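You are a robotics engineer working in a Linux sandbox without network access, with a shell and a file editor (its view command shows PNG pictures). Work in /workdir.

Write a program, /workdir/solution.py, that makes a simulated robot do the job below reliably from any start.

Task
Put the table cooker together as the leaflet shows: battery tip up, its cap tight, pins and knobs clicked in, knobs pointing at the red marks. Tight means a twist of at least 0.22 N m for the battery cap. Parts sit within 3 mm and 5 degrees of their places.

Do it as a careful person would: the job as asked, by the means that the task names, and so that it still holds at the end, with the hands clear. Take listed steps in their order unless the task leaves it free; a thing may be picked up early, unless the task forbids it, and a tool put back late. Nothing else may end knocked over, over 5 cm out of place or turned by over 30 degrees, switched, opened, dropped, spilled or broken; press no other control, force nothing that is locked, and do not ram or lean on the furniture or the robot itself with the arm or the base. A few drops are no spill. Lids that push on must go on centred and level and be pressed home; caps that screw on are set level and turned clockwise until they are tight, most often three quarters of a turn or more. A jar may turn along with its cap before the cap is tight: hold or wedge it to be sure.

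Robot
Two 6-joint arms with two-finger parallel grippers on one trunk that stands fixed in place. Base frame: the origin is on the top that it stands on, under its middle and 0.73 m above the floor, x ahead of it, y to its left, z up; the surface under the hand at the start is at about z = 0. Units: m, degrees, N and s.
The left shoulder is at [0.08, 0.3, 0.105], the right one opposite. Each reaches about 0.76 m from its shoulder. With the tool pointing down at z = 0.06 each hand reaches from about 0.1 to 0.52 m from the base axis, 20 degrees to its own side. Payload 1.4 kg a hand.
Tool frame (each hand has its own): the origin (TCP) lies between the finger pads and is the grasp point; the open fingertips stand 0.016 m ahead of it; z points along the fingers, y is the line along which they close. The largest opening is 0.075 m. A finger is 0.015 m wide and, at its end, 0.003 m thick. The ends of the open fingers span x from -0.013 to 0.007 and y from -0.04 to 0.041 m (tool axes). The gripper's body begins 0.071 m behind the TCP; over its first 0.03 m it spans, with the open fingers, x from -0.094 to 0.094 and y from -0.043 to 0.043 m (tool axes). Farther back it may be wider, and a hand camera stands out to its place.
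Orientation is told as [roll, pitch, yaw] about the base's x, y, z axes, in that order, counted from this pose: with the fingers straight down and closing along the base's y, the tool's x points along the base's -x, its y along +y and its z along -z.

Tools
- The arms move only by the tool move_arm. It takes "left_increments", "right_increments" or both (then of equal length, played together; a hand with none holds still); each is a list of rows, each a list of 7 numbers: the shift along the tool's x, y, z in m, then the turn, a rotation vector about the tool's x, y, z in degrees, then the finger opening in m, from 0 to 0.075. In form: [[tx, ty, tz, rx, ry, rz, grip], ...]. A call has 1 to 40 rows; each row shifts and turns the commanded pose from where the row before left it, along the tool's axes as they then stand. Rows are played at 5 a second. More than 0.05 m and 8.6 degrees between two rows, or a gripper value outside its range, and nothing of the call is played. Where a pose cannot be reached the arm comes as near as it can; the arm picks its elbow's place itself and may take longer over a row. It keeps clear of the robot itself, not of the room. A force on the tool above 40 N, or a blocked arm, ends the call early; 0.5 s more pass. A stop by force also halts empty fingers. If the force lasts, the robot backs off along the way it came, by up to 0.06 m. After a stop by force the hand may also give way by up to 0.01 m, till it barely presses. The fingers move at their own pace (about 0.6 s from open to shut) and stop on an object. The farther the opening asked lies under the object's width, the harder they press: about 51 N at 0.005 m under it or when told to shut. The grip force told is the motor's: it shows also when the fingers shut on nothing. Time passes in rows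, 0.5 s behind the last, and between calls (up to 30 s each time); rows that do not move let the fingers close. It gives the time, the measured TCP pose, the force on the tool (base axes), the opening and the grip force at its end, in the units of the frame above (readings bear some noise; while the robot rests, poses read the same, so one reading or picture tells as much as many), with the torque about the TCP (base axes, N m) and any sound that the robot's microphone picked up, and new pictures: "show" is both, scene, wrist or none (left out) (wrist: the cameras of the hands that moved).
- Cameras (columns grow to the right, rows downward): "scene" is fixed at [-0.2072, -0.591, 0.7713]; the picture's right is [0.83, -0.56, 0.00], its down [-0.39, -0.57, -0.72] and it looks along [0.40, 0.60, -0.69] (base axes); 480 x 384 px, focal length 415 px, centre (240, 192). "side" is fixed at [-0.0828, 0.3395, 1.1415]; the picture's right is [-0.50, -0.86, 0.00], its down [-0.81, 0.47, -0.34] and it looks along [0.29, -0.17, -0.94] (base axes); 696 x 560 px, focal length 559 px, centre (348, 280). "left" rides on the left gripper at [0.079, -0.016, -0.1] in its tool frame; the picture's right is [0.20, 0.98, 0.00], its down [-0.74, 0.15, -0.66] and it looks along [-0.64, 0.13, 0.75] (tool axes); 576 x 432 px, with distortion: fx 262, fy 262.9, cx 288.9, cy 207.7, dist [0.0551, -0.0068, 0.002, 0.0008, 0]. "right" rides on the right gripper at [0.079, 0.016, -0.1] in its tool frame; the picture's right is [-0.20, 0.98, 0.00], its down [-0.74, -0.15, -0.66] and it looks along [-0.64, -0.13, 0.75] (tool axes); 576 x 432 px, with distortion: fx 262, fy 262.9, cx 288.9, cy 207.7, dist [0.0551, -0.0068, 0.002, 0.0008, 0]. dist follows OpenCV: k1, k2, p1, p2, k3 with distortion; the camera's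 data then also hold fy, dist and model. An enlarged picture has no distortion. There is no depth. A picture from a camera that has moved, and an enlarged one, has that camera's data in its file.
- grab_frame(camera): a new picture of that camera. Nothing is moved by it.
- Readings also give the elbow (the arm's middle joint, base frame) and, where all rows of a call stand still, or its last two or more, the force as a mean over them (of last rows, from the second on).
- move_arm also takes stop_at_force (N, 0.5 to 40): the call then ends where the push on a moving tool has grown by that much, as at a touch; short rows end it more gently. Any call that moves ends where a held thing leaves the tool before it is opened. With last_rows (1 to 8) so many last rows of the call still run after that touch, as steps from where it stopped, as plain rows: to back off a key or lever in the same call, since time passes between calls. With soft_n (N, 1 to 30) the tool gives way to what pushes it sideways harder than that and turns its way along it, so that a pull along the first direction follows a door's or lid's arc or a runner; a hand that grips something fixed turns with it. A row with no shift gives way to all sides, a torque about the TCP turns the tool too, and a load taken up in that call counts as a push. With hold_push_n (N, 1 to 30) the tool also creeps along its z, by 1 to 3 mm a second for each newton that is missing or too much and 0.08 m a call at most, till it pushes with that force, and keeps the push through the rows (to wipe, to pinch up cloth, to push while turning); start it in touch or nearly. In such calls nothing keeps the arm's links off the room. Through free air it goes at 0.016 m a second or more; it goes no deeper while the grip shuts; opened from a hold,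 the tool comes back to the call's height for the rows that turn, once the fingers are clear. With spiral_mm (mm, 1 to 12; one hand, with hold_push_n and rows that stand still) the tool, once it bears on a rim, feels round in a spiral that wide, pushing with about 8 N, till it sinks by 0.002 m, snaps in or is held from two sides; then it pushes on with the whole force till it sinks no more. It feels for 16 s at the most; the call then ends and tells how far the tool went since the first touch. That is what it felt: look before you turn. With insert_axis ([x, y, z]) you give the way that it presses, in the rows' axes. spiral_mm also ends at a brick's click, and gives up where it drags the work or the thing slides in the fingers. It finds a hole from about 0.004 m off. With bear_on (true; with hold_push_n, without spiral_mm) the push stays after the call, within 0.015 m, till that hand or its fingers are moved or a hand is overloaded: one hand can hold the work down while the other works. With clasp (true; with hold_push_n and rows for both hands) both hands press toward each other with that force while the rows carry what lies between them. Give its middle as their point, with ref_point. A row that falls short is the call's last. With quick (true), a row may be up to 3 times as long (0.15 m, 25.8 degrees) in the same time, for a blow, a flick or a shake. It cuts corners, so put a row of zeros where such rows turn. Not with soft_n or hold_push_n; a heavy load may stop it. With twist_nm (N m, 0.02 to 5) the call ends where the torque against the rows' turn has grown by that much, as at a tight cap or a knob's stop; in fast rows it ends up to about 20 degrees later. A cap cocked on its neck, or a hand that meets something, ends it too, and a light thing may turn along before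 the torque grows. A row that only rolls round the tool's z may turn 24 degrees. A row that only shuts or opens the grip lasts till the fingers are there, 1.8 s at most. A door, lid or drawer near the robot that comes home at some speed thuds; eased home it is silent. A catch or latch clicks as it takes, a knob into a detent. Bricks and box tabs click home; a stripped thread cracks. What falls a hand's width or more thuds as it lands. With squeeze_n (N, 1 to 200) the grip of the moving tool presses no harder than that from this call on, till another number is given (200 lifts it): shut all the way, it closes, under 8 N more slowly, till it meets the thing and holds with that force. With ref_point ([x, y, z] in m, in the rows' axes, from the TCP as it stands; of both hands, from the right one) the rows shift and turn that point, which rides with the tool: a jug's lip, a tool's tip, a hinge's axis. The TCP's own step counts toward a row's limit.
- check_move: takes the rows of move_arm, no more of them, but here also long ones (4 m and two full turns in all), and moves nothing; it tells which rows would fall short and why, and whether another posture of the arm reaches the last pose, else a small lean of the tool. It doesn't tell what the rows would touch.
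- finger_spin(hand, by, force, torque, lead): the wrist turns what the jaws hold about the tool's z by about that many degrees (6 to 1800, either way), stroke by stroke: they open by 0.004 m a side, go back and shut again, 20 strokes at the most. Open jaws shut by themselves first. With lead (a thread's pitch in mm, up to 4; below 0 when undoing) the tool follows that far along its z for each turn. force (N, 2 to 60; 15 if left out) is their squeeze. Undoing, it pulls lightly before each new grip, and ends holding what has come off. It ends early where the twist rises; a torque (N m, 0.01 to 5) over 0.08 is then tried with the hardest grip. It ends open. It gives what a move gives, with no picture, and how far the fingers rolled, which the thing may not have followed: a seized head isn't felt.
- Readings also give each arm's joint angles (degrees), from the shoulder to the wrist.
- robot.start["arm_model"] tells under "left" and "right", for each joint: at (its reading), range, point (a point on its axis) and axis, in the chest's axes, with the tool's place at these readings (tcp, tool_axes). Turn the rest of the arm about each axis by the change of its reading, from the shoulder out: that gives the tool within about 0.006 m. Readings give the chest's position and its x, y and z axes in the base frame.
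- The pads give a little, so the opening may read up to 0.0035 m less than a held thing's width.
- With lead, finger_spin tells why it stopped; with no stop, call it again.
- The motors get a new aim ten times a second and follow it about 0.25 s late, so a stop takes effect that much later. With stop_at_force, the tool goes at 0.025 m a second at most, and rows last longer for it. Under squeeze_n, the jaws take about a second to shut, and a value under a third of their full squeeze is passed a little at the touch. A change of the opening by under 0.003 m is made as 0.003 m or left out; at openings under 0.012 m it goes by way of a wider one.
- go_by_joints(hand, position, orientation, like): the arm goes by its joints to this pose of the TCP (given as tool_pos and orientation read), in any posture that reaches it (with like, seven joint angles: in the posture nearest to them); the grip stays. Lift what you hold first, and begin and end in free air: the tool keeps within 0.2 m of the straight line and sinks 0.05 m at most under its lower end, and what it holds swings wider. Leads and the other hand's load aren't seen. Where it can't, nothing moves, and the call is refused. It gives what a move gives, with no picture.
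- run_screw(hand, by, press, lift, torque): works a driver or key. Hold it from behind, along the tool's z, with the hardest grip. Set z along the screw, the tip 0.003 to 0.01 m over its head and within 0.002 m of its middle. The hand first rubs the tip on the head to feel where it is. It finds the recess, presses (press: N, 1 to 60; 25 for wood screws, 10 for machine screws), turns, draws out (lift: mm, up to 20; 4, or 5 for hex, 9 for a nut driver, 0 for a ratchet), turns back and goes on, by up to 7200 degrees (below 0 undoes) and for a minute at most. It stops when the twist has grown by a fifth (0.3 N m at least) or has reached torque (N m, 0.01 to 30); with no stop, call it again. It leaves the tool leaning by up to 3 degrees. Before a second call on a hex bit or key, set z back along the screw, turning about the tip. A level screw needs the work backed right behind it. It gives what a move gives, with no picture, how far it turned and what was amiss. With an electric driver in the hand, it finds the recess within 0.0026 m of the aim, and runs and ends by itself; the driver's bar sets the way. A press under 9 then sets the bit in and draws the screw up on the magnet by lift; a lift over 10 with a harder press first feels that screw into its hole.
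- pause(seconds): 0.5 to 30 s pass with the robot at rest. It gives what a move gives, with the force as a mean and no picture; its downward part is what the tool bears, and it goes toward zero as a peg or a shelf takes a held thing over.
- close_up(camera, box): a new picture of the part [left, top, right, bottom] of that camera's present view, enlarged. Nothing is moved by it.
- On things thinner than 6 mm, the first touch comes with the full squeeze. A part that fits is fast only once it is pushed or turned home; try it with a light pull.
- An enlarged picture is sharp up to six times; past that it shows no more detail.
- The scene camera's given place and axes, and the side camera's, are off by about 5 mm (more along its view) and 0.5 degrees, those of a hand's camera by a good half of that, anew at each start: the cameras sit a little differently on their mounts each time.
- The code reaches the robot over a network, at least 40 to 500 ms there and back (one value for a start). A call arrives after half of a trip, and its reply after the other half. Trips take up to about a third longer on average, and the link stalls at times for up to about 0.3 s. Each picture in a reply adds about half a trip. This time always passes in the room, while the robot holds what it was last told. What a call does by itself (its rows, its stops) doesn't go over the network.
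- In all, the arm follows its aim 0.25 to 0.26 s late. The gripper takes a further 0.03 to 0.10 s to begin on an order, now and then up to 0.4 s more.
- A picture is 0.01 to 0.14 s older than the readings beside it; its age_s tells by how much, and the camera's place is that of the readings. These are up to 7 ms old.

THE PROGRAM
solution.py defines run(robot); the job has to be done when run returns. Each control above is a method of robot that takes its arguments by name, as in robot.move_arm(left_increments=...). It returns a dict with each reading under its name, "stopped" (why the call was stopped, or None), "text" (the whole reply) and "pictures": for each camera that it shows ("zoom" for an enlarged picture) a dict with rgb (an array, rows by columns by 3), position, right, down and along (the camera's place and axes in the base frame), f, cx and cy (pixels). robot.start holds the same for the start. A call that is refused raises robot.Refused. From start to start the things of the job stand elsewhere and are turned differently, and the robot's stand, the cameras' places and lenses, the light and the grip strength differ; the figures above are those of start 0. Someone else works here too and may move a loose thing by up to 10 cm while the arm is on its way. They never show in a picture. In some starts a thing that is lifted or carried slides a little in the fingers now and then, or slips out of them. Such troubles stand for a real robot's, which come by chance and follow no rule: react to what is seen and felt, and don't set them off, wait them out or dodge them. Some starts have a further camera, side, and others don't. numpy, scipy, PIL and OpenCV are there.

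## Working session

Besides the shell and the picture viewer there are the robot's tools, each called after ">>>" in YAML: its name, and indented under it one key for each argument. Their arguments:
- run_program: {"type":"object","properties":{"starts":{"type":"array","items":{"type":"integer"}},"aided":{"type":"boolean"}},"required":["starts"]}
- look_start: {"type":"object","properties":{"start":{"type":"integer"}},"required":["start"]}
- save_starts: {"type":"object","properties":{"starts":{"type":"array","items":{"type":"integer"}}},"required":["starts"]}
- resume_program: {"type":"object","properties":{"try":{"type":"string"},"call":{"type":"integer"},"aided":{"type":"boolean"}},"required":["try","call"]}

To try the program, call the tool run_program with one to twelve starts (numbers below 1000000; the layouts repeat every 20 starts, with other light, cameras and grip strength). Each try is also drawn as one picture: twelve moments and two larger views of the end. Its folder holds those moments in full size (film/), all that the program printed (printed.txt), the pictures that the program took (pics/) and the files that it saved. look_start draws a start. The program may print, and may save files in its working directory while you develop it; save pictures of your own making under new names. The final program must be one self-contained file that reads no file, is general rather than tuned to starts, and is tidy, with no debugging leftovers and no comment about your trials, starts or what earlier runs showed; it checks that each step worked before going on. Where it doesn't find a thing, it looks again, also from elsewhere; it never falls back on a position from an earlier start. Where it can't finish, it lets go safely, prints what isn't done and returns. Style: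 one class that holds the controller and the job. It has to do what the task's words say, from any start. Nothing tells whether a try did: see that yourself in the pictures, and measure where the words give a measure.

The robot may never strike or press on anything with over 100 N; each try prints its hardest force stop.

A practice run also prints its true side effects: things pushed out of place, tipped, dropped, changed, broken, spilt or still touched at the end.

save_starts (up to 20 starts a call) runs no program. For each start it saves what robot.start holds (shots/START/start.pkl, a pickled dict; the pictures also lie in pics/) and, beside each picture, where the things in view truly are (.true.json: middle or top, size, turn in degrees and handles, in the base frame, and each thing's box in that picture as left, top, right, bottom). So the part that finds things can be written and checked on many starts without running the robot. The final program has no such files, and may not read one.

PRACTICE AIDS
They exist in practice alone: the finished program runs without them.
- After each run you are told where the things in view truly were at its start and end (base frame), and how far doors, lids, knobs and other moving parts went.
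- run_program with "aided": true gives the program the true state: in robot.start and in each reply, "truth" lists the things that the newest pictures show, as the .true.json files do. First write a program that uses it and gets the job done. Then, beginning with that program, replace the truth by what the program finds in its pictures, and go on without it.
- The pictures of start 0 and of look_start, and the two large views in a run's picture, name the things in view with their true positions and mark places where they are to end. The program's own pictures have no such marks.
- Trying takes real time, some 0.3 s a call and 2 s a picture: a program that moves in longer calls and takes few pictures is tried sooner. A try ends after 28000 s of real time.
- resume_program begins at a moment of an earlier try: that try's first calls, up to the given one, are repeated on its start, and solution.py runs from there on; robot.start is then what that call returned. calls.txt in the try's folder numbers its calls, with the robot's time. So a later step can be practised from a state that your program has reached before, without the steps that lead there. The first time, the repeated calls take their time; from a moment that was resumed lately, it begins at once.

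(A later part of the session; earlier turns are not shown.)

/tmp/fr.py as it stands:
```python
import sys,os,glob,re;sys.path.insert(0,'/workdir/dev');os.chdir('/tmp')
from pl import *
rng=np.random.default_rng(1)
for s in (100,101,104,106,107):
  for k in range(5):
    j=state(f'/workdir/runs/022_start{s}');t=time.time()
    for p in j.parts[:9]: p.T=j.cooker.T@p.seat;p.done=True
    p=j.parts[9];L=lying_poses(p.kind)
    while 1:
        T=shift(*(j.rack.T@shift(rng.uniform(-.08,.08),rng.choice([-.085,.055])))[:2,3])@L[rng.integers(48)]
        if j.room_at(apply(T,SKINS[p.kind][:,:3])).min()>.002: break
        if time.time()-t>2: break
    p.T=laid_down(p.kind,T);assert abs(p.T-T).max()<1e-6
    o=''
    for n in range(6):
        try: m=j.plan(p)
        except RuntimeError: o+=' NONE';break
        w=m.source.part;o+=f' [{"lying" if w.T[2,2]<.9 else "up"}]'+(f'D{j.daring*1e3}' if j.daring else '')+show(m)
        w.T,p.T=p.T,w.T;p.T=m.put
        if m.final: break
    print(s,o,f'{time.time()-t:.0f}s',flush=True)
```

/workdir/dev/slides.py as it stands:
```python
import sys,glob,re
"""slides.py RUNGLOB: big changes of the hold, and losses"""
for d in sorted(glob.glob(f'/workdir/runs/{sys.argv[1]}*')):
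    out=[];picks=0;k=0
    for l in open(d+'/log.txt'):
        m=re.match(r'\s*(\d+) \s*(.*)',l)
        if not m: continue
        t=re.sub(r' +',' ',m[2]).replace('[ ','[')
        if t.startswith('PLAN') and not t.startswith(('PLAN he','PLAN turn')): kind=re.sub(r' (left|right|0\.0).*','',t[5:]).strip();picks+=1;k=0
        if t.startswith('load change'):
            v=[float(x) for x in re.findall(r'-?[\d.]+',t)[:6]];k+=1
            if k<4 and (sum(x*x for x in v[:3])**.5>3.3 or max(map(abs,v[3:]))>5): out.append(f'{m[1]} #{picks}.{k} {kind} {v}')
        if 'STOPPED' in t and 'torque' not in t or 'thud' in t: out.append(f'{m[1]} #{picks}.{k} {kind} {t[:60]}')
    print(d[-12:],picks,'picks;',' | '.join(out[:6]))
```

```bash
cd /workdir/dev; cat src/7_survey.py; cat debug.py; cat dev_run.py
```

```text
    # ------------------------------------------------------------ viewpoints

    def viewpoints(self, arm, targets, near, far, steep=40, count=60):
        """Free postures from which the camera sees one of the targets clear of the hand."""
        uniform, tries = self.random.uniform, 6000
        target = targets[self.random.integers(len(targets), size=tries)]
        rise = np.arcsin(uniform(np.sin(steep * DEG), 1, tries))
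        eye = (pose(p=target) @ turn(2, uniform(-np.pi, np.pi, tries)) @ turn(1, np.pi / 2 + rise)
               @ shift(z=-uniform(near, far, tries)) @ turn(2, uniform(-np.pi, np.pi, tries))
               @ turn(0, uniform(-24, -8, tries) * DEG) @ turn(1, uniform(-15, 15, tries) * DEG))
        q, room = self.postures(arm, eye @ inv(arm.mount))
        good = np.flatnonzero(room > 4 * DEG)[:3 * count]
        if len(good):
            gap, height = self.clearance(arm, q[good], arm.grip, self.load(arm))
            good = good[(gap > .02) & (height > self.headroom)][:count]
        return q[good], eye[good]

    def visit(self, arm, q):
        """Go to a viewpoint; tells whether the arm got there."""
        with suppress(RuntimeError):
            return self.travel(arm, q, 5)
        return False

    def look_at(self, point):
        """Bring a camera to a new place from where it shows a point at a slant; gives its arm, or None."""
        for arm in sorted(self.arms, key=self.parked):
            q, eyes = self.viewpoints(arm, point[None], .17, .27, 38, 40)
            steepness = (eyes[:, 2, 3] - point[2]) / norm(eyes[:, :3, 3] - point, axis=1)
            for k in np.argsort(abs(norm((q - self.joints(arm)) * JOINT_WEIGHT, axis=1) - .8) + 3 * steepness)[:5]:
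                if self.visible(arm, q[k], point[None] + .03 * Z)[0] and self.visit(arm, q[k]):
                    return arm
        return None

    def visible(self, arm, q, points, skip=(), screened=True):
        """Which points the hand's camera shows in a posture."""
        tool = forward(arm.root, q)
        eye = tool @ arm.mount
        shown = inside(arm.lens, project(arm.lens, apply(inv(eye), points)), 4)
        scenery = [(SHAPES[thing.kind], thing.T) for thing in self.things(skip)]
        scenery += [(finger_shapes(arm.grip) + [PALM], tool), (BASE_PLATES, np.eye(4))]
        if screened:
            scenery.append((self.room.screens, self.room.T @ shift(y=.008)))
        shown[shown] = in_sight(scenery, points[shown], eye[:3, 3])
        balls = np.vstack([self.robot_balls(arm), self.arm_balls(arm, q)[:-len(LINK_BALLS[-1])]])
        shown[shown] = clear_of_balls(balls, points[shown], eye[:3, 3])
        return shown

    # ------------------------------------------------------------ calibration

    def find_large(self, view, solids, slack):
        """Search a whole picture for the cooker or the rack; slack is the camera's doubt in degrees."""
        best = Record(score=0)
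        for T in spot_large(view, solids):
            doubt = spread(8, (slack, slack, 5)) + spread(2, slack, inv(T) @ view.T)
            found = fit(view, solids, T, T, doubt, widths=(7, 5, 3, 2, 1.2), spacing=4)
            found.score *= np.sqrt(likeness(view, solids, found.T))
            best = max(best, found, key=lambda f: f.score)
        return best

    def glimpse_cooker(self):
        """A first idea of the cooker's place, from the fixed cameras."""
        found = []
        for camera in ('scene', 'side'):
            if camera in self.robot.start['pictures']:
                picture = self.call('grab_frame', camera=camera)['pictures'][camera]
                view = make_view(picture, told_pose(picture))
                view.wood = wood_shade([view])
                found.append(self.find_large(view, SHAPES['cooker'], .6))
        best = max(found, key=lambda f: f.score)
        self.cooker.T = upright(best.T) if best.score > .3 else None

    def calibrate(self, arm):
        """Look at the cooker and the fingers from varied postures, to learn the arm's true geometry."""
        solids, visited = SHAPES['cooker'], [self.joints(arm)]
        marks = grid((-.08, .09), (-.16, .08), .04, TOP * MM + MM).reshape(-1, 3)
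        for _ in range(14):
            if len(arm.cooker_sights) == 6:
                return
            known = self.cooker.T is not None
            targets = apply(self.cooker.T, marks) if known else grid((.2, .5), (0, .4), .05).reshape(-1, 3)
            q, _ = self.viewpoints(arm, targets[[len(targets) // 2]], .2, .3 if arm is self.left else .5, 35)
            novelty = norm(q[:, None] - visited, axis=2).min(1)
            shown = np.array([self.visible(arm, p, targets).mean() for p in q])
            visited.append(q[np.argmax(np.minimum(novelty, 1.6) * np.minimum(shown, .85) ** 2)])
            if not self.visit(arm, visited[-1]):
                continue
            wide = self.wide_view(arm)
            self.sight_fingers(arm, wide)
            found = self.sight_cooker(arm, wide)
            if found:
                arm.cooker_sights.append((wide.reading, inv(wide.T) @ found.T, found.doubt))
                self.solve_calibration(found.T)
        if len(arm.cooker_sights) < 4:
            raise RuntimeError(f'the {arm.side} camera cannot make out the cooker')

    def wide_view(self, arm):
        view = self.picture(arm)
        for earlier in self.wide_views:
            earlier.blurred.clear()
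        self.wide_views.append(view)
        arm.wood = view.wood = wood_shade([v for v in self.wide_views if v.arm is arm][:6])
        return view

    def sight_fingers(self, arm, view):
        """Measure where the camera sits on the hand from the outline of the open fingers."""
        solids, T = finger_shapes(OPEN), self.tool(arm)
        for _, start in slide(view, solids, T, 12, cell=2):
            found = fit(view, solids, start, T, spread(3, .3, arm.mount), widths=(4, 3, 2, 1.5, 1, 1), spacing=4)
            if found.score > .65:
                arm.finger_sights.append((inv(view.T) @ found.T, found.doubt))

    def sight_cooker(self, arm, view):
        """The cooker's pose as a camera that is not yet calibrated sees it."""
        solids, hand = SHAPES['cooker'], self.scenery(arm)[-1:]
        best = Record(score=0)
        if self.cooker.T is not None:
            doubt = spread(10, 2) + spread(5, 4, inv(self.cooker.T) @ view.T)
            for _, T in slide(view, solids, self.cooker.T, 42, hand, count=2):
                found = fit(view, solids, T, self.cooker.T, doubt, hand, (10, 7, 5, 3, 2, 1.2), 4)
                best = max(best, found, key=lambda f: f.score)
        if best.score < .6:
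            best = self.find_large(view, solids, 3)
            if best.score < .3:
                return None
        close = self.picture(arm, corners(solids, best.T))
        found = fit(close, solids, best.T, best.T, spread(10, 3), hand, (4, 3, 2, 1.3, 1, 1))
        found.T = view.T @ inv(close.T) @ found.T
        view.reading = close.reading
        return found if found.score > .55 else None

    def solve_calibration(self, seen):
        """Fit the joints' zeros, the mounts of cameras and arms and the cooker's place to all sights so far."""
        guess = upright(seen)
        per_arm = np.repeat([.6 * DEG, 2.3 * DEG, 3 * MM, .3 * DEG, 2.5 * MM, .6 * DEG], [3, 3, 3, 3, 3, 2])
        scale = np.r_[.1, .1, .2, per_arm, per_arm]

        def geometry(arm, zero, mount, home_error, lean):
            # The readings are nearly right about where the hand stands in its home posture.
            root = nudge(arm.told_root, np.r_[0, 0, 0, lean, 0])
            drift = (forward(root, arm.home + zero) - forward(arm.told_root, arm.home))[:3, 3]
            return zero, nudge(arm.told_mount, mount), pose(p=home_error - drift) @ root

        def unpack(x):
            x = x * scale
            return guess @ shift(*x[:2]) @ turn(2, x[2]), [
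                geometry(arm, *np.split(own, [6, 12, 15])) for arm, own in zip(self.arms, x[3:].reshape(2, -1))]

        def stacked(sights, slack):
            *values, T, doubt = map(np.array, zip(*sights))
            doubt = doubt + [spread(*slack, inv(U)) for U in T]
            return *values, T, inv(np.linalg.cholesky(doubt))

        cooker_sights = [a.cooker_sights and stacked(a.cooker_sights, (.5, .15)) for a in self.arms]
        finger_sights = [a.finger_sights and stacked(a.finger_sights, (.1, .02)) for a in self.arms]

        def misfit(x):
            cooker, arms = unpack(x)
            residuals = [x]
            for arm, (zero, mount, root), of_cooker, of_fingers in zip(self.arms, arms, cooker_sights, finger_sights):
                if of_cooker:
                    readings, T, whiten = of_cooker
                    error = offset(T, inv(forward(root, readings + zero) @ mount) @ cooker)
                    residuals.append((whiten @ error[..., None]).ravel())
                if of_fingers:
                    T, whiten = of_fingers
                    residuals.append((whiten @ offset(T, inv(mount))[..., None]).ravel())
            return np.concatenate(residuals)

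        solution = least_squares(misfit, 0 * scale, loss='soft_l1', f_scale=2)
        self.cooker.T, arms = unpack(solution.x)
        for arm, geometry in zip(self.arms, arms):
            arm.zero, arm.mount, arm.root = geometry
        return solution.fun[len(scale):]

    def prepare(self):
        """Draw both hands in and up, then calibrate both arms."""
        for arm in self.arms:
            self.move(arm, self.paced(arm, [np.r_[arm.reading[0], PARK[1:]], arm.park]))
        self.glimpse_cooker()
        for arm in self.arms:
            self.calibrate(arm)

"""development wrapper: logs, overlays, checkpoints"""
import sys,os,time,pickle,traceback,functools,subprocess
os.environ.setdefault('OMP_NUM_THREADS','1');os.environ.setdefault('OPENBLAS_NUM_THREADS','1')
import job
from job import *
cv2.setNumThreads(1)
np.set_printoptions(precision=2,suppress=True,linewidth=220)
PAL=np.array([(200,160,110),(255,255,255),(0,0,0),(255,255,0),(255,120,0),(255,0,0),(0,0,255),(130,70,60)],np.uint8)
UN=np.array([1e3]*3+[1/DEG]*3)
def gam(a,g=.65): return (255*(a/255.)**g).astype(np.uint8)
def draw(view,solids,T,scenery=(),im=None,col=(0,255,0),px=8):
    if im is None: im=gam(view.rgb)
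    for u,v in model_edges(view,solids,T,scenery,px).pixels-.5: cv2.circle(im,(int(u*16),int(v*16)),9,col,-1,cv2.LINE_AA,4)
    return im
def P(T): return f'[{T[0,3]*1e3:.1f} {T[1,3]*1e3:.1f} {T[2,3]*1e3:.1f} yaw {yaw_of(T)/DEG:.1f} tilt {np.arccos(np.clip(T[2,2],-1,1))/DEG:.1f}]'
def short(x):
    if isinstance(x,Record):
        if hasattr(x,'side'): return x.side
        if hasattr(x,'name'): return x.name+(P(x.T) if x.T is not None else '')
        if hasattr(x,'rgb'): return f'view{getattr(x,"n","")}'
        if hasattr(x,'score'): return f'fit({x.score:.2f} {P(x.T) if hasattr(x,"T") else ""})'
        return 'rec('+','.join(f'{k}={short(v)}' for k,v in vars(x).items())+')'
    if isinstance(x,np.ndarray): return P(x) if x.shape==(4,4) else str(x) if x.size<13 else f'arr{x.shape}'
    if isinstance(x,(list,tuple)): return '('+','.join(map(short,x))+')' if len(x)<7 else f'list{len(x)}'
    if isinstance(x,float): return f'{x:.4g}'
    return str(x)
def slim(v):
    for k in('tones','labels'): setattr(v,k,None)
    v.blurred={};return v
def fatten(v): return v
class Debug(CookerJob):
    TRACE=()
    def __init__(s,robot,state=None):
        s.n=0;s.f=open('log.txt','a');s.depth=0;s.t0=time.time();s.shown=None;os.makedirs('ov',exist_ok=True)
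        if state is None: super().__init__(robot)
        else:
            s.__dict__.update(state);s.robot=robot
            for p in s.parts:
                if getattr(p,'setbacks',np.zeros((1,1))).shape[1]!=len(GRASPS[p.kind]): p.setbacks=np.zeros((2,len(GRASPS[p.kind]),1))
        if not hasattr(job,'fit0'): job.fit0=job.fit
        def fit(view,solids,T,prior,doubt,scenery=(),*a,**k):
            f=job.fit0(view,solids,T,prior,doubt,scenery,*a,**k);name=next((k for k,v in SHAPES.items() if v is solids),'other')
            if s.FITS: s.log(f'fit {name} v{getattr(view,"n","")} {f.score:.2f} {P(f.T)} d={offset(prior,f.T)*UN}')
            if hasattr(view,'n'):
                if s.shown is None or s.shown[0] is not view: s.flush();s.shown=(view,{})
                key=(name,tuple((f.T[:3,3]*30).round()))
                if key not in s.shown[1] or s.shown[1][key][0]<f.score: s.shown[1][key]=(f.score,solids,f.T,scenery)
            return f
        job.fit=fit
        for name in s.TRACE: setattr(s,name,s.traced(name,getattr(s,name)))
    FITS=True
    def flush(s):
        if s.shown:
            v,F=s.shown;im=gam(v.rgb)
            for (sc,S,T,sce),col in zip(sorted(F.values(),key=lambda f:-f[0]),[(0,255,0),(255,0,255),(0,255,255)]): draw(v,S,T,sce,im,col)
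            cv2.putText(im,str(v.n),(4,16),0,.55,(255,0,0),2);cv2.imwrite(f'ov/{v.n:04d}.jpg',im[:,:,::-1],[1,92]);s.shown=None
    def traced(s,name,f):
        def g(*a,**k):
            s.log(f'> {name} '+' '.join(map(short,a))+' '+' '.join(f'{x}={short(y)}' for x,y in k.items()));s.depth+=1;t=time.process_time()
            try: r=f(*a,**k)
            except Exception as e: s.depth-=1;s.log(f'! {name}: {e!r}');raise
            s.depth-=1;t=time.process_time()-t
            if r is not None or t>3: s.log(f'< {name} {short(r)} cpu {t:.1f}')
            return r
        return g
    def log(s,*a): print(f'{s.n:4d} '+' '*s.depth+' '.join(map(str,a)),file=s.f,flush=True)
    def call(s,control,**k):
        r=super().call(control,**k);s.n+=1
        t=r.get('text','')
        if r.get('stopped'): s.log('STOPPED',r['stopped'])
        if control in('finger_spin',) or 'sound' in t.lower() or 'heard' in t.lower(): s.log('TEXT',{a:b for a,b in r.items() if not a.startswith(('left_','right_','chest','pictures','text','truth'))})
        return r
    def picture(s,arm,points=None):
        v=super().picture(arm,points);v.n=s.n;s.flush();s.shown=(v,{})
        if s.clutter is not None:
            os.makedirs('snap',exist_ok=True);st={k:x for k,x in s.__dict__.items() if k not in('robot','f','shown','depth','t0','examined','chart','wide_views') and not callable(x)};st['reply']={k:x for k,x in s.reply.items() if k!='pictures'};st['wide_views']=[]
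            pickle.dump((st,slim(Record(**vars(v)))),open(f'snap/{s.n:04d}.pkl','wb'))
        return v
    def checkpoint(s,name):
        keep=[(v,None,v.labels,v.blurred) for v in s.wide_views]
        for v in s.wide_views: slim(v)
        st={k:v for k,v in s.__dict__.items() if k not in('robot','f','shown','depth','t0','examined') and not callable(v)};st['reply']={k:v for k,v in s.reply.items() if k!='pictures'}
        pickle.dump(st,open(f'ck_{name}.pkl','wb'));s.log('CHECKPOINT',name,f'real {time.time()-s.t0:.0f} cpu {time.process_time():.0f} clock {s.reply["clock"]} rss {__import__("resource").getrusage(0).ru_maxrss//1024} at {time.strftime("%H:%M:%S")}')
        for v,a,b,c in keep: v.tones,v.labels,v.blurred=a,b,c
def load(path,cls=Debug,robot=None): return cls(robot,pickle.load(open(path,'rb')))
def chart_image(j,f=2):
    w=j.chart[...,0]+1e-9;im=np.stack([j.chart[...,1]/w*255,j.chart[...,1]/w*255,255*(w>1e-6)],-1);C=CELLS.reshape(-1,3)+.004*Z
    for S,T,c in [(j.room.screens,j.room.T,(255,0,0))]+[(SHAPES[t.kind],t.T,(0,200,0)) for t in j.things()]:
        m=(distance(S,apply(inv(T),C))<.003).reshape(w.shape);im[m]=.4*im[m]+.6*np.array(c)
    if j.clutter is not None: im[j.clutter<0]=(255,0,255)
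    return cv2.resize(im[::-1,::-1].astype(np.uint8),None,fx=f,fy=f,interpolation=0)
def snap(run,n,cls=Debug):
    import glob
    st,v=pickle.load(open(glob.glob(f'/workdir/runs/{run}')[0]+f'/snap/{n:04d}.pkl','rb'));j=cls(None,st);fatten(v);j.picture=lambda arm,points=None:v;return j,v
from debug import *
import glob,json
class Quit(Exception): pass
class D(Debug):
    FITS=False
    TRACE=('fit_part','pick','put','approach','sight_part','sight_seat','insert','feed','feel_round','press','tighten','check_seat','set_down','search','recover','advance','touch_up','clear_hands','search_cooker','search_rest','look_at','screw')
    def solve_calibration(s,seen):
        r=super().solve_calibration(seen);s.log('CAL',P(s.cooker.T),'rms',np.sqrt((r*r).mean()).round(2),'max',abs(r).max().round(1))
    def match(s,view,kind,guesses,*a,**k):
        f=super().match(view,kind,guesses,*a,**k);who=sys._getframe(1).f_code.co_name
        if who=='sight_seated': s.log(f'SEATED {kind} v{view.n} score {f.score:.2f}',(offset(guesses[0],f.T)*UN).round(1))
        elif s.clutter is not None: s.log(f'match {kind} v{view.n} merit {f.merit:.2f} score {f.score:.2f}')
        return f
    def traced(s,name,f):
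        return super().traced(name,f) if name not in('pick','put','approach','tighten','screw') else (lambda *m:super(D,s).traced(name,lambda:f(*m))())
    def plan(s,part,*a):
        t=time.process_time();m=super().plan(part,*a)
        s.log('PLAN',m.source.part.name,s.daring or '', f"{m.arm.side} final={m.final} c{m.cost:.1f} t{np.arccos(-m.grasp.T[2,2])/DEG*np.sign(-m.grasp.T[2,0]):.0f} {P(m.take)} -> {P(m.put)}",f'cpu {time.process_time()-t:.0f}');return m
    DROP=()
    def fit_part(s,part):
        s.to_drop=part.kind in s.DROP;super().fit_part(part)
    def withdraw(s,arm,rise):
        super().withdraw(arm,rise)
        if arm.part and getattr(s,'to_drop',0):
            s.to_drop=False;s.log('PLAN dropping it');s.set_grip(arm,arm.grasp.release);s.set_grip(arm,0);raise RuntimeError('dropped on purpose')
    def let_go(s,arm):
        s.placed=arm.part;super().let_go(arm)
    def put(s,move):
        super().put(move);p=s.placed
        if p.done and p.kind in KNOBS+PINS:
            with suppress(RuntimeError): s.sight_seated(move.arm,p)
    def hemmed_in(s,*a):
        n=s.n;r=super().hemmed_in(*a)
        if s.n>n: s.log('PLAN hemmed',s.n-n,r)
        return r
    def plan_held(s,*a):
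        m=super().plan_held(*a);s.log('PLAN held',f'final={m.final} c{m.cost:.1f} {P(m.put)}');return m
    def plan_turning(s,*a):
        m=super().plan_turning(*a);s.log('PLAN turn',f'{m.arm.side} stroke {m.stroke/DEG:.0f} t{np.arccos(-m.grasp.T[2,2])/DEG*np.sign(-m.grasp.T[2,0]):.0f}');return m
    def sweep(s,arm,tools,*a,**k):
        T=s.tool(arm);r=super().sweep(arm,tools,*a,**k)
        if k: s.log('STROKE',r,f'turned {-yaw_of(s.tool(arm)@inv(T))/DEG:.1f}','T',s.reply[arm.side+'_torque'],'F',s.reply[arm.side+'_contact_force'],'q',arm.reading/DEG)
        return r
    def realign(s,arm):
        q=arm.reading;super().realign(arm);d=abs(arm.reading-q).max()/DEG
        if d>1.5: s.log('REALIGN',(arm.reading-q)/DEG)
    def settle(s,arm,target,*a):
        n=s.n;e=super().settle(arm,target,*a);s.log(f'settle x{s.n-n}',(e*UN).round(1),'sag',arm.sag/DEG);return e
    def lower(s,arm,place,h,**k):
        r=super().lower(arm,place,h,**k);s.log(f'lower {h*1e3:.1f} -> {r*1e3:.1f}',(offset(place,s.tool(arm)@arm.hold)*UN).round(1),'F',s.reply[arm.side+'_contact_force']);return r
    def sight_load(s,arm):
        h=arm.hold;r=super().sight_load(arm);G=inv(arm.grasp.T)
        s.log('load change',(offset(h,arm.hold)*UN).round(1),'vs plan (tool)',((arm.hold-G)[:3,3]*1e3).round(1),'opening',round(s.opening(arm)*1e3,1));return r
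    def set_grip(s,arm,o):
        super().set_grip(arm,o);s.log('grip',round(o*1e3,1),round(s.opening(arm)*1e3,1),s.reply[arm.side+'_gripper_force'])
    def relax(s,arm):
        if sys._getframe(1).f_code.co_name=='press': s.log('pressed F',s.reply[arm.side+'_contact_force'],'lead',(arm.aim-arm.reading)/DEG)
        super().relax(arm)
    def call(s,control,**k):
        if time.time()-s.t0>s.limit: raise Quit('real time limit')
        try: r=CookerJob.call(s,control,**k)
        except RuntimeError as e: s.log('STOPPED refused',e);raise
        s.n+=1
        if r.get('stopped'): s.log('STOPPED',r['stopped'])
        extra={a:b for a,b in r.items() if not a.startswith(('left_','right_','chest','pictures','text','truth','clock','stopped','left j','right j','taken','stops so','head pan')) and 'times;' not in a}
        if extra and control!='check_move': s.log('EXTRA',extra)
        if control=='move_arm' and 'out of reach' in r['text']: s.log('OORTEXT',r['text'][:600].replace('\n',' '))
        if control=='check_move' and 'short' in r['text']: s.log('CHECKMOVE',r['text'][:250].replace('\n',' '))
        return r
def run(robot):
    cfg=json.load(open('/workdir/dev/cfg.json'));start=int(os.getcwd().split('start')[1].split('_')[0]);cfg={**cfg,**cfg.get(str(start),{})};D.limit=cfg.get('limit',1e9);D.DROP=cfg.get('drop',())
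    if cfg.get('from'):
        j=load(glob.glob(f'/workdir/runs/{cfg["from"][0]}*start{start}')[0]+f'/ck_{cfg["from"][1]}.pkl',D,robot);j.reply=dict(j.reply,**robot.start);j.__dict__.setdefault('cap_turns',0)
    else: j=D(robot)
    try:
        if not cfg.get('from'): j.prepare();j.survey();j.checkpoint('survey')
        for p in j.things(): j.log('FOUND',short(p))
        for e in cfg.get('exp',[]):
            import exper;getattr(exper,e)(j)
        for i in cfg.get('only',range(19)):
            try:
                if not j.finished(j.parts[i]): j.fit_part(j.parts[i]);j.checkpoint(f'{i:02d}')
            except (RuntimeError,LookupError) as e:
                print(e)
                if not cfg.get('go_on'): break
        j.clear_hands()
    except Exception: j.log(traceback.format_exc());print(traceback.format_exc()[-200:])
    print('not done:',[i for i,p in enumerate(j.parts) if not j.finished(p) and i in cfg.get('only',range(19))],f'real {time.time()-j.t0:.0f}');j.flush()
```

```bash
cd /workdir/dev; cat src/1_base.py | sed -n 1,164p; cat src/5_colour.py | sed -n 1,129p | grep -n "^def \|^[A-Z_]* =" ; grep -n "^def " src/2_solids.py; cat pl.py mc.py
```

```text
"""Put the table cooker together as its leaflet shows.

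The hand cameras find the things by colour and measure them by fitting their
edges. Views of the cooker calibrate both arms. Each part is then fetched with
a planned grasp, lined up over its seat, eased in and checked in a picture.
Lengths are in metres and angles in radians; shapes are drawn in millimetres.
"""
import re
from contextlib import suppress
from itertools import product
from types import SimpleNamespace as Record

import cv2
import numpy as np
from scipy.optimize import least_squares
from scipy.sparse.csgraph import dijkstra
from scipy.spatial import ConvexHull, cKDTree
from scipy.spatial.transform import Rotation

MM, DEG = 1e-3, np.pi / 180
X, Y, Z = np.eye(3)
norm, inv = np.linalg.norm, np.linalg.inv


# ---------------------------------------------------------------- poses

def pose(R=np.eye(3), p=(0, 0, 0)):
    p = np.asarray(p, float)
    T = np.zeros(np.broadcast_shapes(R.shape[:-2], p.shape[:-1]) + (4, 4))
    T[..., :3, :3], T[..., :3, 3], T[..., 3, 3] = R, p, 1
    return T


def shift(x=0, y=0, z=0):
    return pose(p=np.stack(np.broadcast_arrays(x, y, z), -1))


def turn(axis, angle):
    """Rotation about the x, y or z axis (0, 1, 2), as a pose."""
    T = pose(p=np.zeros(np.shape(angle) + (3,)))
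    i, j = (axis + 1) % 3, (axis + 2) % 3
    T[..., i, i] = T[..., j, j] = np.cos(angle)
    T[..., j, i], T[..., i, j] = np.sin(angle), -np.sin(angle)
    return T


def apply(T, points):
    return np.asarray(points) @ np.swapaxes(T[..., :3, :3], -1, -2) + (
        T[:3, 3] if T.ndim == 2 else T[..., None, :3, 3])


def nudge(T, step):
    """T moved by a shift and a rotation vector in its own axes."""
    return T @ pose(Rotation.from_rotvec(step[..., 3:]).as_matrix(), step[..., :3])


def offset(A, B):
    """The nudge that takes A to B."""
    D = inv(A) @ B
    return np.concatenate([D[..., :3, 3], Rotation.from_matrix(D[..., :3, :3]).as_rotvec()], -1)


def swing(a, b):
    """The shortest rotation that takes direction a to direction b."""
    axis = np.cross(a, b)
    angle = np.arctan2(norm(axis), a @ b)
    return pose(Rotation.from_rotvec(axis / (norm(axis) + 1e-12) * angle).as_matrix())


def yaw_of(T):
    return np.arctan2(T[1, 0], T[0, 0])


def upright(T, z=0):
    return shift(T[0, 3], T[1, 3], z) @ turn(2, yaw_of(T))


def raised(tools, height):
    """Tool poses drawn back by a height, as nearly upward as the plane of the fingers allows."""
    up = Z - tools[..., 2:3, 1] * tools[..., :3, 1]
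    return pose(p=up * np.asarray(height)[..., None] / norm(up, axis=-1, keepdims=True)) @ tools


def carry_over(T):
    """Matrix that expresses a small nudge of a frame in the frame T inside it."""
    R, p = T[:3, :3], T[:3, 3]
    return np.block([[R.T, R.T @ np.cross(np.eye(3), p).T], [np.zeros((3, 3)), R.T]])


def spread(shifts, turns, frame=np.eye(4)):
    """Covariance of a pose that is uncertain by so many mm and degrees in the given frame."""
    sigma = np.r_[np.ones(3) * shifts * MM, np.ones(3) * turns * DEG]
    A = carry_over(inv(frame)) * sigma
    return A @ A.T


# ---------------------------------------------------------------- the arms

SHOULDER = {'left': shift(.06, .3, .105), 'right': shift(.06, -.3, .105)}
UPPER_ARM, FOREARM, WRIST_LINK, ELBOW_BEND = .264, .2522, .074, 13.76 * DEG
WRIST_IN_TOOL = np.array([-.044, 0, -.1663])
DOWN = turn(1, np.pi)
JOINT_MIN = np.radians([-148, -88, 2, -88, -88, -118])
JOINT_MAX = np.radians([148, 118, 175, 88, 88, 118])
STIFFNESS = np.array([80, 80, 80, 10, 10, 10.])
OPEN = .075


def links(root, q):
    """Frames of the turret, upper arm, forearm, wrist and tool."""
    q0, q1, q2, q3, q4, q5 = np.moveaxis(q, -1, 0)
    turret = root @ turn(2, q0)
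    upper = turret @ shift(.02) @ turn(1, q1 - np.pi / 2)
    fore = upper @ shift(UPPER_ARM) @ turn(1, q2 - ELBOW_BEND)
    wrist = fore @ shift(FOREARM) @ turn(1, q3 + ELBOW_BEND - np.pi / 2) @ shift(z=-WRIST_LINK)
    tool = wrist @ turn(0, -q4) @ turn(2, -q5) @ DOWN @ pose(p=-WRIST_IN_TOOL)
    return turret, upper, fore, wrist, tool


def forward(root, q):
    return links(root, q)[-1]


def inverse(root, T):
    """Joint angles for tool poses, and how far they stay inside their limits."""
    T = inv(root) @ T
    wrist = T[..., :3, 3] + T[..., :3, :3] @ WRIST_IN_TOOL
    q0 = np.arctan2(wrist[..., 1], wrist[..., 0])
    M = turn(2, -q0) @ T @ DOWN
    pitch = np.arctan2(M[..., 0, 2], M[..., 2, 2])
    q4 = np.arcsin(np.clip(M[..., 1, 2], -1, 1))
    q5 = -np.arctan2(M[..., 1, 0], M[..., 1, 1])
    radius = norm(wrist[..., :2], axis=-1)
    r, z = radius - .02 + WRIST_LINK * np.sin(pitch), wrist[..., 2] + WRIST_LINK * np.cos(pitch)
    cosine = (r * r + z * z - UPPER_ARM ** 2 - FOREARM ** 2) / (2 * UPPER_ARM * FOREARM)
    bend = np.arccos(np.clip(cosine, -1, 1))
    q1 = np.pi / 2 - np.arctan2(z, r) - np.arctan2(FOREARM * np.sin(bend),
                                                   UPPER_ARM + FOREARM * np.cos(bend))
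    q2 = bend + ELBOW_BEND
    q = np.stack([q0, q1, q2, pitch + np.pi - q1 - q2, q4, q5], -1)
    room = np.minimum(q - JOINT_MIN, JOINT_MAX - q).min(-1)
    return q, np.minimum.reduce([room, bend - .3, 10 * (radius - .06)])


def push_lead(root, q, point):
    """How far the joints must be led beyond postures for a point of the tool to push down with one newton."""
    heights = apply(forward(root, q[..., None, :] + 1e-6 * np.eye(7, 6)), point[None])[..., 0, 2]
    return (heights[..., 6:] - heights[..., :6]) / 1e-6 / STIFFNESS


def shake(sizes):
    """Rows of a quick to and fro in all joints, in dead bands, that end on a zero."""
    return (sizes * np.resize([0, 1, 0, -1], len(sizes))[::-1])[:, None] * [1.3, 1, -1, 1, 1, 1]


def dead_band(q):
    """How far friction lets each joint trail its command; it grows with the load."""
    turret, upper, fore, wrist, _ = links(np.eye(4), q)
    shoulder, elbow, hand = [(link - turret)[:3, 3] @ turret[:3, 0] for link in (upper, fore, wrist)]
    at_elbow = 21 * (hand - elbow)
    at_shoulder = at_elbow + 31 * (elbow - shoulder)
    return np.radians([.3, .17 + .13 * abs(at_shoulder), .17 + .13 * abs(at_elbow), .75, .8, .7])


1:COLOURS = ('wood', 'light', 'dark', 'brass', 'copper', 'red', 'blue', 'brown')
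4:def shades(view):
10:def wood_shade(views):
16:def colours(view):
31:def colour_at(view, pixels):
36:def corners(solids, T):
40:def likeness(view, solids, T, scenery=()):
59:def blobs(view, mask):
78:def grid(xs, ys, step, z=0):
83:def spot_large(view, solids, count=4):
114:def ball_gap(balls, others):
122:def clear_of_balls(balls, points, eye):
3:def turned(profile, colour, at=(0, 0), smooth=()):
11:def tube(inner, outer, bottom, top, chamfer=0, inner_chamfer=0, foot_chamfer=0):
18:def block(points, colour=None, creases=True):
32:def keep_edges(solid, which):
36:def joined(first, second):
44:def patch(corners, z, colour=None):
51:def box(xs, ys, zs, chamfer=0):
57:def slab(xs, ys, zs, radius, bevel):
66:def plate(polygon, half_thickness, chamfer):
77:def moved(solids, T):
92:def bounds(solids):
96:def box_distance(low, high, points):
100:def distance(solids, points):
122:def cast(solids, origins, rays, near=0.):
145:def profile_hits(V, origins, rays):
165:def in_sight(scenery, points, eye):
175:def outline(solids, eye, step):
import sys,os,glob;sys.path.insert(0,'/workdir/dev');os.chdir('/tmp')
from debug import *
def show(m):
    G=m.grasp.T
    return f"{m.arm.side[0]}{'' if m.final else '>top' if m.target.T[2,3]>.05 else '>stage'} c{m.cost:.1f} "+('E' if abs(G[2,1])>.9 else f"t{np.arccos(-G[2,2])/DEG*np.sign(-G[2,0]):.0f}")
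def state(d):
    j=load(d+'/ck_survey.pkl')
    j.daring=0;j.cap_tight=False;j.cooker.seen=[];j.rack.seen=[]
    for p in j.parts: p.setbacks=np.zeros((2,len(GRASPS[p.kind]),1));p.last=None
    for a in j.arms: a.barred=[]
    for p,(k,x,y,z,a) in zip(j.parts,STEPS): p.seat=shift(x*MM,y*MM,z*MM)@turn(2,a*DEG);p.T=laid_down(k,p.T) if k in PINS else upright(p.T,0 if k!='pot rest' else .004)
    return j
if __name__=='__main__':
  only=eval(sys.argv[2]) if len(sys.argv)>2 else range(19);quiet=len(sys.argv)>3
  for d in sorted(glob.glob(f'/workdir/runs/{sys.argv[1]}*')):
    if not os.path.exists(d+'/ck_survey.pkl'): continue
    j=state(d);out=[]
    for i,p in enumerate(j.parts):
        o=f'{i}:';t=time.time();worst=0
        if p.kind=='pot rest' and i in only: j.choose_seat(p);o=f'{i}({yaw_of(p.seat)/DEG:.0f}):'
        for _ in range(5*(i in only)):
            try: m=j.plan(p)
            except RuntimeError: o+=' NONE';worst=99;break
            if j.daring: o+=f' DARE{j.daring*1e3}';worst=99
            w=m.source.part;worst=max(worst,m.cost)
            if w.kind==p.kind: w.T,p.T=p.T,w.T;w=p
            else: o+=' clear '+w.kind
            w.T=m.target.T;o+=' '+show(m)
            if m.final: break
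        p.T=j.cooker.T@p.seat;p.done=True
        if i==14 and i in only:
            m=j.plan_turning(p);G=m.grasp.T;o+=f' turn {m.arm.side[0]} t{np.arccos(-G[2,2])/DEG*np.sign(-G[2,0]):.0f} {m.stroke/DEG:.0f}'
        if i in only and (not quiet or worst>float(sys.argv[3])): out.append(o+(f' ({time.time()-t:.0f}s)' if time.time()-t>4 else ''))
    print(d[-2:],' | '.join(out),flush=True)
import sys,os,glob;sys.path.insert(0,'/workdir/dev');os.chdir('/tmp')
from pl import *
"""mc.py 'indices' samples [layouts]: plan with random joint zeros"""
only,n=eval(sys.argv[1]),int(sys.argv[2]);layouts=eval(sys.argv[3]) if len(sys.argv)>3 else range(20)
S={}
for d in sorted(glob.glob('/workdir/runs/0[12]*')):
    if d[-12:-9]>='016' or d[-13:-10]>='016':
        try: j=state(d);S[int(d.split('start')[1])%20]=d
        except Exception: pass
rng=np.random.default_rng(5)
for L in layouts:
  if L not in S: print(L,'no survey');continue
  out=[];moves=[]
  for k in range(n):
    j=state(S[L])
    for a in j.arms:
        a.zero=rng.normal(size=6)*np.repeat([.6,2.5],3)*DEG;a.reading=a.park-a.zero
        a.root=pose(p=-(forward(a.told_root,a.home+a.zero)-forward(a.told_root,a.home))[:3,3])@a.told_root
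    c=0
    for i,p in enumerate(j.parts):
        o=f'{i}:';bad=False
        if p.kind=='pot rest' and i in only: j.choose_seat(p)
        for s in range(6*(i in only)):
            try: m=j.plan(p)
            except RuntimeError: o+=' NONE';bad=True;break
            if j.daring: o+=f' D{j.daring*1e3:.0f}'
            w=m.source.part;c+=1
            if w.kind==p.kind: w.T,p.T=p.T,w.T;w=p
            else: o+=' clear'
            w.T=m.target.T;o+=' '+show(m)
            if m.final: break
        else: bad=i in only
        p.T=j.cooker.T@p.seat;p.done=True
        if i==14 and i in only:
            try: m=j.plan_turning(p)
            except RuntimeError: o+=' NOTURN';bad=True
        if bad or 'D5' in o: out.append(f'[{k} q3 {j.left.zero[3]/DEG:.1f}] '+o)
    moves.append(c)
  print(L,moves,' | '.join(out),flush=True)
```

```bash
cd /workdir/dev; cat ins.py fr.py; python fr.py 023 2>&1 | cut -c1-260 | head -30
```

```text
import sys,glob,re
"""ins.py RUNGLOB kind: the lowers of each insertion attempt"""
for d in sorted(glob.glob(f'/workdir/runs/{sys.argv[1]}*')):
    kind=None;row='';rows=0
    for l in open(d+'/log.txt'):
        m=re.match(r'\s*(\d+) \s*(.*)',l)
        if not m: continue
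        t=re.sub(r' +',' ',m[2]).replace('[ ','[')
        if t.startswith('PLAN') and not t.startswith(('PLAN he','PLAN turn','PLAN drop')): kind=re.sub(r' (left|right|0\.0).*','',t[5:]);tilt=re.search(r' t-?\d+',t)[0]
        if kind is None or not re.search(sys.argv[2],kind): continue
        if t.startswith('load change'): load=re.search(r'vs plan \(tool\) (\[.*\])',t)[1]
        if t.startswith('> feed'): row=f"{d[-2:]} {m[1]} {kind[:6]}{tilt} {'rack ' if float(re.search(r'\[[-0-9.]+ [-0-9.]+ ([-0-9.]+)',t)[1])<10 else ''}{load}"
        if row and t.startswith('lower'):
            v=re.search(r'\[(\S+) (\S+) (\S+)',t);row+=f' | {v[1]} {v[2]} {v[3]}'
        if row and t.startswith('> feel'): row+=' FEEL'
        if row and t.startswith('< feed'):
            rows+=1
            if rows<=int(sys.argv[3] if len(sys.argv)>3 else 9): print(row)
            row=''
import sys,glob,re,collections
"""fr.py RUNGLOB: per kind, how insertions went (f = feed, r = feel_round, t = touch_up, ! = failed)"""
R=collections.defaultdict(list)
for d in sorted(glob.glob(f'/workdir/runs/{sys.argv[1]}*')):
    cur=None
    for l in open(d+'/log.txt'):
        m=re.match(r'\s*(\d+) \s*(.*)',l)
        if not m: continue
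        t=re.sub(r' +',' ',m[2])
        if t.startswith('PLAN') and not t.startswith(('PLAN he','PLAN turn','PLAN drop')): kind=re.sub(r' (left|right|0\.0).*','',t[5:]).strip()
        if t.startswith('> insert'): cur=[d.split('start')[1]+':'];R[kind].append(cur)
        elif cur is not None:
            if t.startswith('> feed'): cur.append('f')
            if t.startswith('> feel_round'): cur.append('r')
            if t.startswith('> touch_up'): cur.append('t%.0f'%(float(t.split()[-1])*1e3))
            if t.startswith('! insert'): cur.append('!')
            if t.startswith('< check_seat False'): cur.append('X')
for k,v in R.items():
    s=[''.join(c) for c in v];print(k,sum(x.endswith(':f') for x in s),'clean;',' '.join(x for x in s if not x.endswith(':f')))
drip pan 11 clean; 
copper pin 1 clean; 103:fr 111:frt5fr 114:fr 117:fr 118:fr 79:frt4f! 80:fr
white pin 0 clean; 103:fr 111:frt2frt1f 117:fr 118:fr 80:fr 81:fr
burner head 7 clean; 111:frt3frt3frt4frt4!
flame ring 4 clean; 111:fr 81:fr
crown 6 clean; 81:fr
ring cover 4 clean; 81:frt2f
crown cover 6 clean; 
wind guard 6 clean; 118:! 80:frfrf
pot rest 12 clean; 103:fX 110:frt3f 117:frt4frt1frfrt-1! 117:frX 117:fr 117:frt1frt-1frt-0frt2! 117:fr 117:fX 117:fr 117:frt3frt-0frt1frt1! 117:frt3frt1f 117:frt4frt0fr! 80:frt1frt1frt1frt1! 80:frt1frt-1frt-0frt2! 80:frt1fr 80:frt2frt0frt0frt0! 80:frt1frt0fr 8
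cap 2 clean; 
collar 3 clean; 
black knob 2 clean; 
battery 1 clean; 
red knob 1 clean; 
```

```bash
cd /workdir/dev; python ins.py 023 'pin' 2 | cut -c1-230 | head -12; python ins.py 023 'knob' 2 | cut -c1-230;  python ins.py 021 'knob|battery|cap' 4 | cut -c1-230; python ins.py 023 'head|ring' 3 | cut -c1-200 | grep FEEL
```

```text
03 200 copper t-45 [0.8 -0. -0. ] | -0.3 -2.1 9. | 0.1 -1.6 7.1 | 0.5 -1.8 6.4 FEEL | -0.2 -2. 6.3 | 0.1 -2.1 6.
03 270 white  t-45 [0.4 -0.1 0.2] | 0.6 -0.9 8.3 | 1.4 -0.7 7.8 FEEL | 0.5 -0.1 5. | -0.2 0.1 4.7
11 235 copper t-45 [0.7 0.1 -0. ] | -0.4 -0.5 8.4 | -0.1 -0.6 7.3 | -0.3 -0.7 7.2 FEEL | 0.9 0.9 4.4 | 0.4 0.7 3.9
11 254 copper t-45 [2.7 0.1 1.4] | -0.2 0.2 7.4 | 0.2 1.1 6.3 | -0.2 0.8 6.2 FEEL | -1.1 0.7 2.9 | -1.1 0.7 2.8
14 310 copper t-45 [-0. 0.1 0.6] | -0.2 -0.6 8.7 | -0.5 0.1 6.9 | 0.2 -0.1 6.7 FEEL | 0.1 -0.5 6. | -0.5 -0.2 6.
17 242 copper t-45 [1.9 -0.1 -0.1] | -1.2 0.6 8.7 | -1.6 0.9 7.4 | -1.6 0.8 6.5 | -1.6 0.7 6.2 FEEL | -0.7 0.7 5.9 | -1.5 1. 5.4
17 310 white  t-45 [0.2 -0.1 0.5] | -1.7 0.1 10.1 | -1.6 0.6 8.4 | -1.7 0.7 7.4 | -2.1 1.1 7.4 FEEL | -1.6 0.9 7.8 | -1.7 1. 7.3
18 327 copper t-45 [0.6 0.3 -0.7] | 0.2 -0.4 7.8 | 0.8 0.7 7. FEEL | 0.8 0.9 4.8 | 0.8 0.8 4.1
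18 393 white  t-45 [-0.4 -0.1 0.7] | 0.5 -0.5 9.9 | 1.4 -0.6 7.9 | 1.3 -0.2 7.7 FEEL | 0.2 1.2 5.2 | 0.4 1.2 5.
79 197 copper t-45 [5.5 -1.1 3.6] | -0.9 -0.3 8.6 | -0.7 -0.3 7.1 | -1. -0.4 6.2 | -1. -0.6 5.5 FEEL | 0.2 -0.5 5.1 | 0.2 -0.4 5.1
80 270 copper t-45 [0.6 -0.1 0.4] | -1.4 -1.4 9.6 | -1. -1.8 7.4 | -0.9 -1.7 6.5 | -0.9 -1.9 6.3 FEEL | -0.2 -2. 6.7 | -0.1 -2.1 6.2
80 339 white  t-45 [1. 0. 0.3] | -1.5 0.7 9.9 | -0.8 0.7 8.5 | -0.9 0.8 7.3 | -1.3 0.7 7. FEEL | -1. 1.2 7. | -1.5 0.8 6.6
14 1287 black  t10 [-1.2 -0.2 -0.1] | 0.9 0.1 11.3 | 1.5 -0.3 4.8 | 1.2 0.1 4.2
81 1005 black  t10 [0.2 0.2 0.5] | 0.8 -0.6 12.2 | 0.8 -0.5 7.2 | 1.4 -0.5 2.9 | 1.6 -0.6 2.8
81 1044 red kn t-20 [-0.4 -0.1 0.1] | 0.6 0.8 11.7 | 1. -0.6 2.1 | 1.4 0.1 1.4
76 748 batter t30 [1.8 0.6 1. ] | 1.1 -0.3 50. | 0.3 0.6 41.6 | 0.2 0.4 21. | 0.3 0.8 0.8
76 783 cap t-20 [0.3 0.4 1.3] | 0.1 1.9 -0.5 | 0.1 1.2 -1.
76 964 black  t-10 [0.6 0.1 0.1] | 1.1 0.5 12.5 | 0.4 -0.6 7.4 | 1.4 -0.2 3. | 1.4 0. 2.9
76 1001 red kn t10 [0.4 0.3 -0.6] | 0.1 -0. 12.7 | 0.8 0.5 4.3 | 1.1 -0.2 2.3 | 1.3 -0.2 2.4
88 980 batter t20 [-1.5 -0.7 -1. ] | 0.1 -0.9 50.5 | -0.1 -0.3 49.8 FEEL | -1. -1.3 49.9
88 991 batter t20 [-1.1 -0.6 -1.4] | -0.4 0.1 50.8 | -0.6 -0.1 50.4 FEEL | -1.6 0.4 50.1
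88 1004 batter t20 [-0.8 -0.5 -1.6] | 0.4 -1. 50.6 | 0. -1.2 39.4 | 0.2 0. 14.4 | 0.5 -0.6 3.3 | 0.9 -0.3 3.3
88 1039 cap t-10 [-0.4 -0.1 -0.8] | 0.1 -0.4 -1.5 | 3.3 0.1 -2.9 | 2.2 1.1 -3.
11 398 burner t0 [0.5 0.2 -0. ] | -1.5 0.9 23.5 | -1. 0.7 22.4 | -0.8 0.8 22.3 FEEL | -0.3 0.6 22.6
11 411 burner t0 [0.5 0.2 -0. ] | -1.4 0.9 24. | -1.1 0.9 22.6 | -0.9 0.9 22.6 FEEL | -0.7 1. 22.5
11 423 burner t0 [0.5 0.2 0. ] | -1.1 0.3 24.1 | -1.3 0.7 22.3 | -1.4 0.9 22.2 FEEL | -0.9 1.2 22.1
81 364 flame  t-30 [-0.5 -0.1 0.2] | 0.2 -0.2 4. | -0.3 -0.3 3.6 FEEL | 0.6 0.9 -0.7
81 449 ring c t-38 [-1.7 0.1 4. ] | 0.5 -0.4 3.6 | 0.4 -0.6 2.6 | -0.9 -0.6 2.8 FEEL | -0.3 -2.4 3.1
```

```bash
cd /workdir/runs; grep -h "STOPPED" 021*/log.txt 023*/log.txt | sed 's/^ *[0-9]* *//; s/[0-9.]\+/N/g' | sort | uniq -c | sort -rn | head; grep -n "STOPPED" 021*/log.txt 023*/log.txt | grep -v "torque" | cut -c1-170 | head -40; cd ../dev; python slides.py 023 2>&1 | cut -c1-250 | head -30
```

```text
      9 STOPPED stopped in row N (left hand): the torque grew by the amount asked; the commanded pose is now the measured one
      3 STOPPED stopped in row N (left hand): the held thing left the tool; the commanded pose is now the measured one
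      2 STOPPED stopped in row N (right hand): the held thing left the tool; the commanded pose is now the measured one
      1 STOPPED stopped in row N (right hand): the force on the tool passed its limit at N N (the readings are from after the stop); the commanded pose is now the measured one
      1 STOPPED refused go_by_joints was refused: it found no way there; nothing moved
021_start79/log.txt:427: 459    STOPPED stopped in row 8 (right hand): the held thing left the tool; the commanded pose is now the measured one
023_start106/log.txt:57: 160    STOPPED stopped in row 11 (left hand): the held thing left the tool; the commanded pose is now the measured one
023_start111/log.txt:515: 532     STOPPED stopped in row 5 (right hand): the force on the tool passed its limit at 40 N (the readings are from after the stop); the comman
023_start111/log.txt:574: 575    STOPPED stopped in row 7 (left hand): the held thing left the tool; the commanded pose is now the measured one
023_start117/log.txt:14:  71  STOPPED refused go_by_joints was refused: it found no way there; nothing moved
023_start118/log.txt:663: 651     STOPPED stopped in row 6 (right hand): the held thing left the tool; the commanded pose is now the measured one
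023_start79/log.txt:147: 219      STOPPED stopped in row 6 (left hand): the held thing left the tool; the commanded pose is now the measured one
023_start103 16 picks; 152 #1.1 drip pan [-3.3, -0.6, 0.5, -0.6, -0.2, -0.0] | 509 #11.2 pot rest [18.2, 3.6, 5.8, 5.8, -27.9, -2.0] | 513 #11.3 pot rest [-3.3, 1.5, -0.1, 1.4, 3.8, 2.1] | 633 #15.2 pot rest [-1.5, 0.1, -3.4, 0.3, 2.0, 0.1]
023_start104 17 picks; 148 #1.1 drip pan [2.7, -0.7, 3.3, -2.2, 0.5, -0.0]
023_start106 1 picks; 160 #1.1 drip pan STOPPED stopped in row 11 (left hand): the held thing left t
023_start110 11 picks; 
023_start111 11 picks; 532 #9.0 crown STOPPED stopped in row 5 (right hand): the force on the tool | 575 #11.0 crown STOPPED stopped in row 7 (left hand): the held thing left th
023_start112 20 picks; 178 #1.1 drip pan [-3.3, 0.1, 0.2, 0.1, -0.6, 0.0] | 210 #2.1 wind guard [-1.7, -0.6, -3.4, 0.4, 2.6, -1.0]
023_start114 31 picks; 
023_start117 26 picks; 71 #0.0 black knob STOPPED refused go_by_joints was refused: it found no way th | 662 #14.1 pot rest [1.2, 4.5, 0.7, 2.4, -1.2, -0.5] | 788 #16.1 pot rest [-1.5, 4.2, -2.0, 2.4, 2.2, 0.6] | 793 #16.2 pot rest [-1.5, 0.3, 4.1, 0
023_start118 23 picks; 216 #1.1 drip pan [-4.1, -0.2, -0.2, 0.1, -0.4, -0.0] | 634 #23.1 wind guard [-3.1, 0.5, -8.2, 3.0, 6.1, -1.1] | 638 #23.2 wind guard [2.4, 1.1, 6.0, -0.1, -5.7, 0.5] | 651 #23.4 wind guard STOPPED stopped in row 6 (right hand)
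/023_start79 17 picks; 186 #2.1 copper pin [-4.0, -1.6, 0.6, -5.0, 2.4, 0.1] | 219 #2.4 copper pin STOPPED stopped in row 6 (left hand): the held thing left th | 219 #2.4 copper pin EXTRA {'heard': 'thud'}
/023_start80 21 picks; 
/023_start81 28 picks; 442 #12.2 ring cover [-1.9, 0.0, -3.9, -0.1, -0.9, 0.0] | 577 #16.2 pot rest [-0.7, -0.3, -6.3, -0.5, 1.2, 0.1]
```

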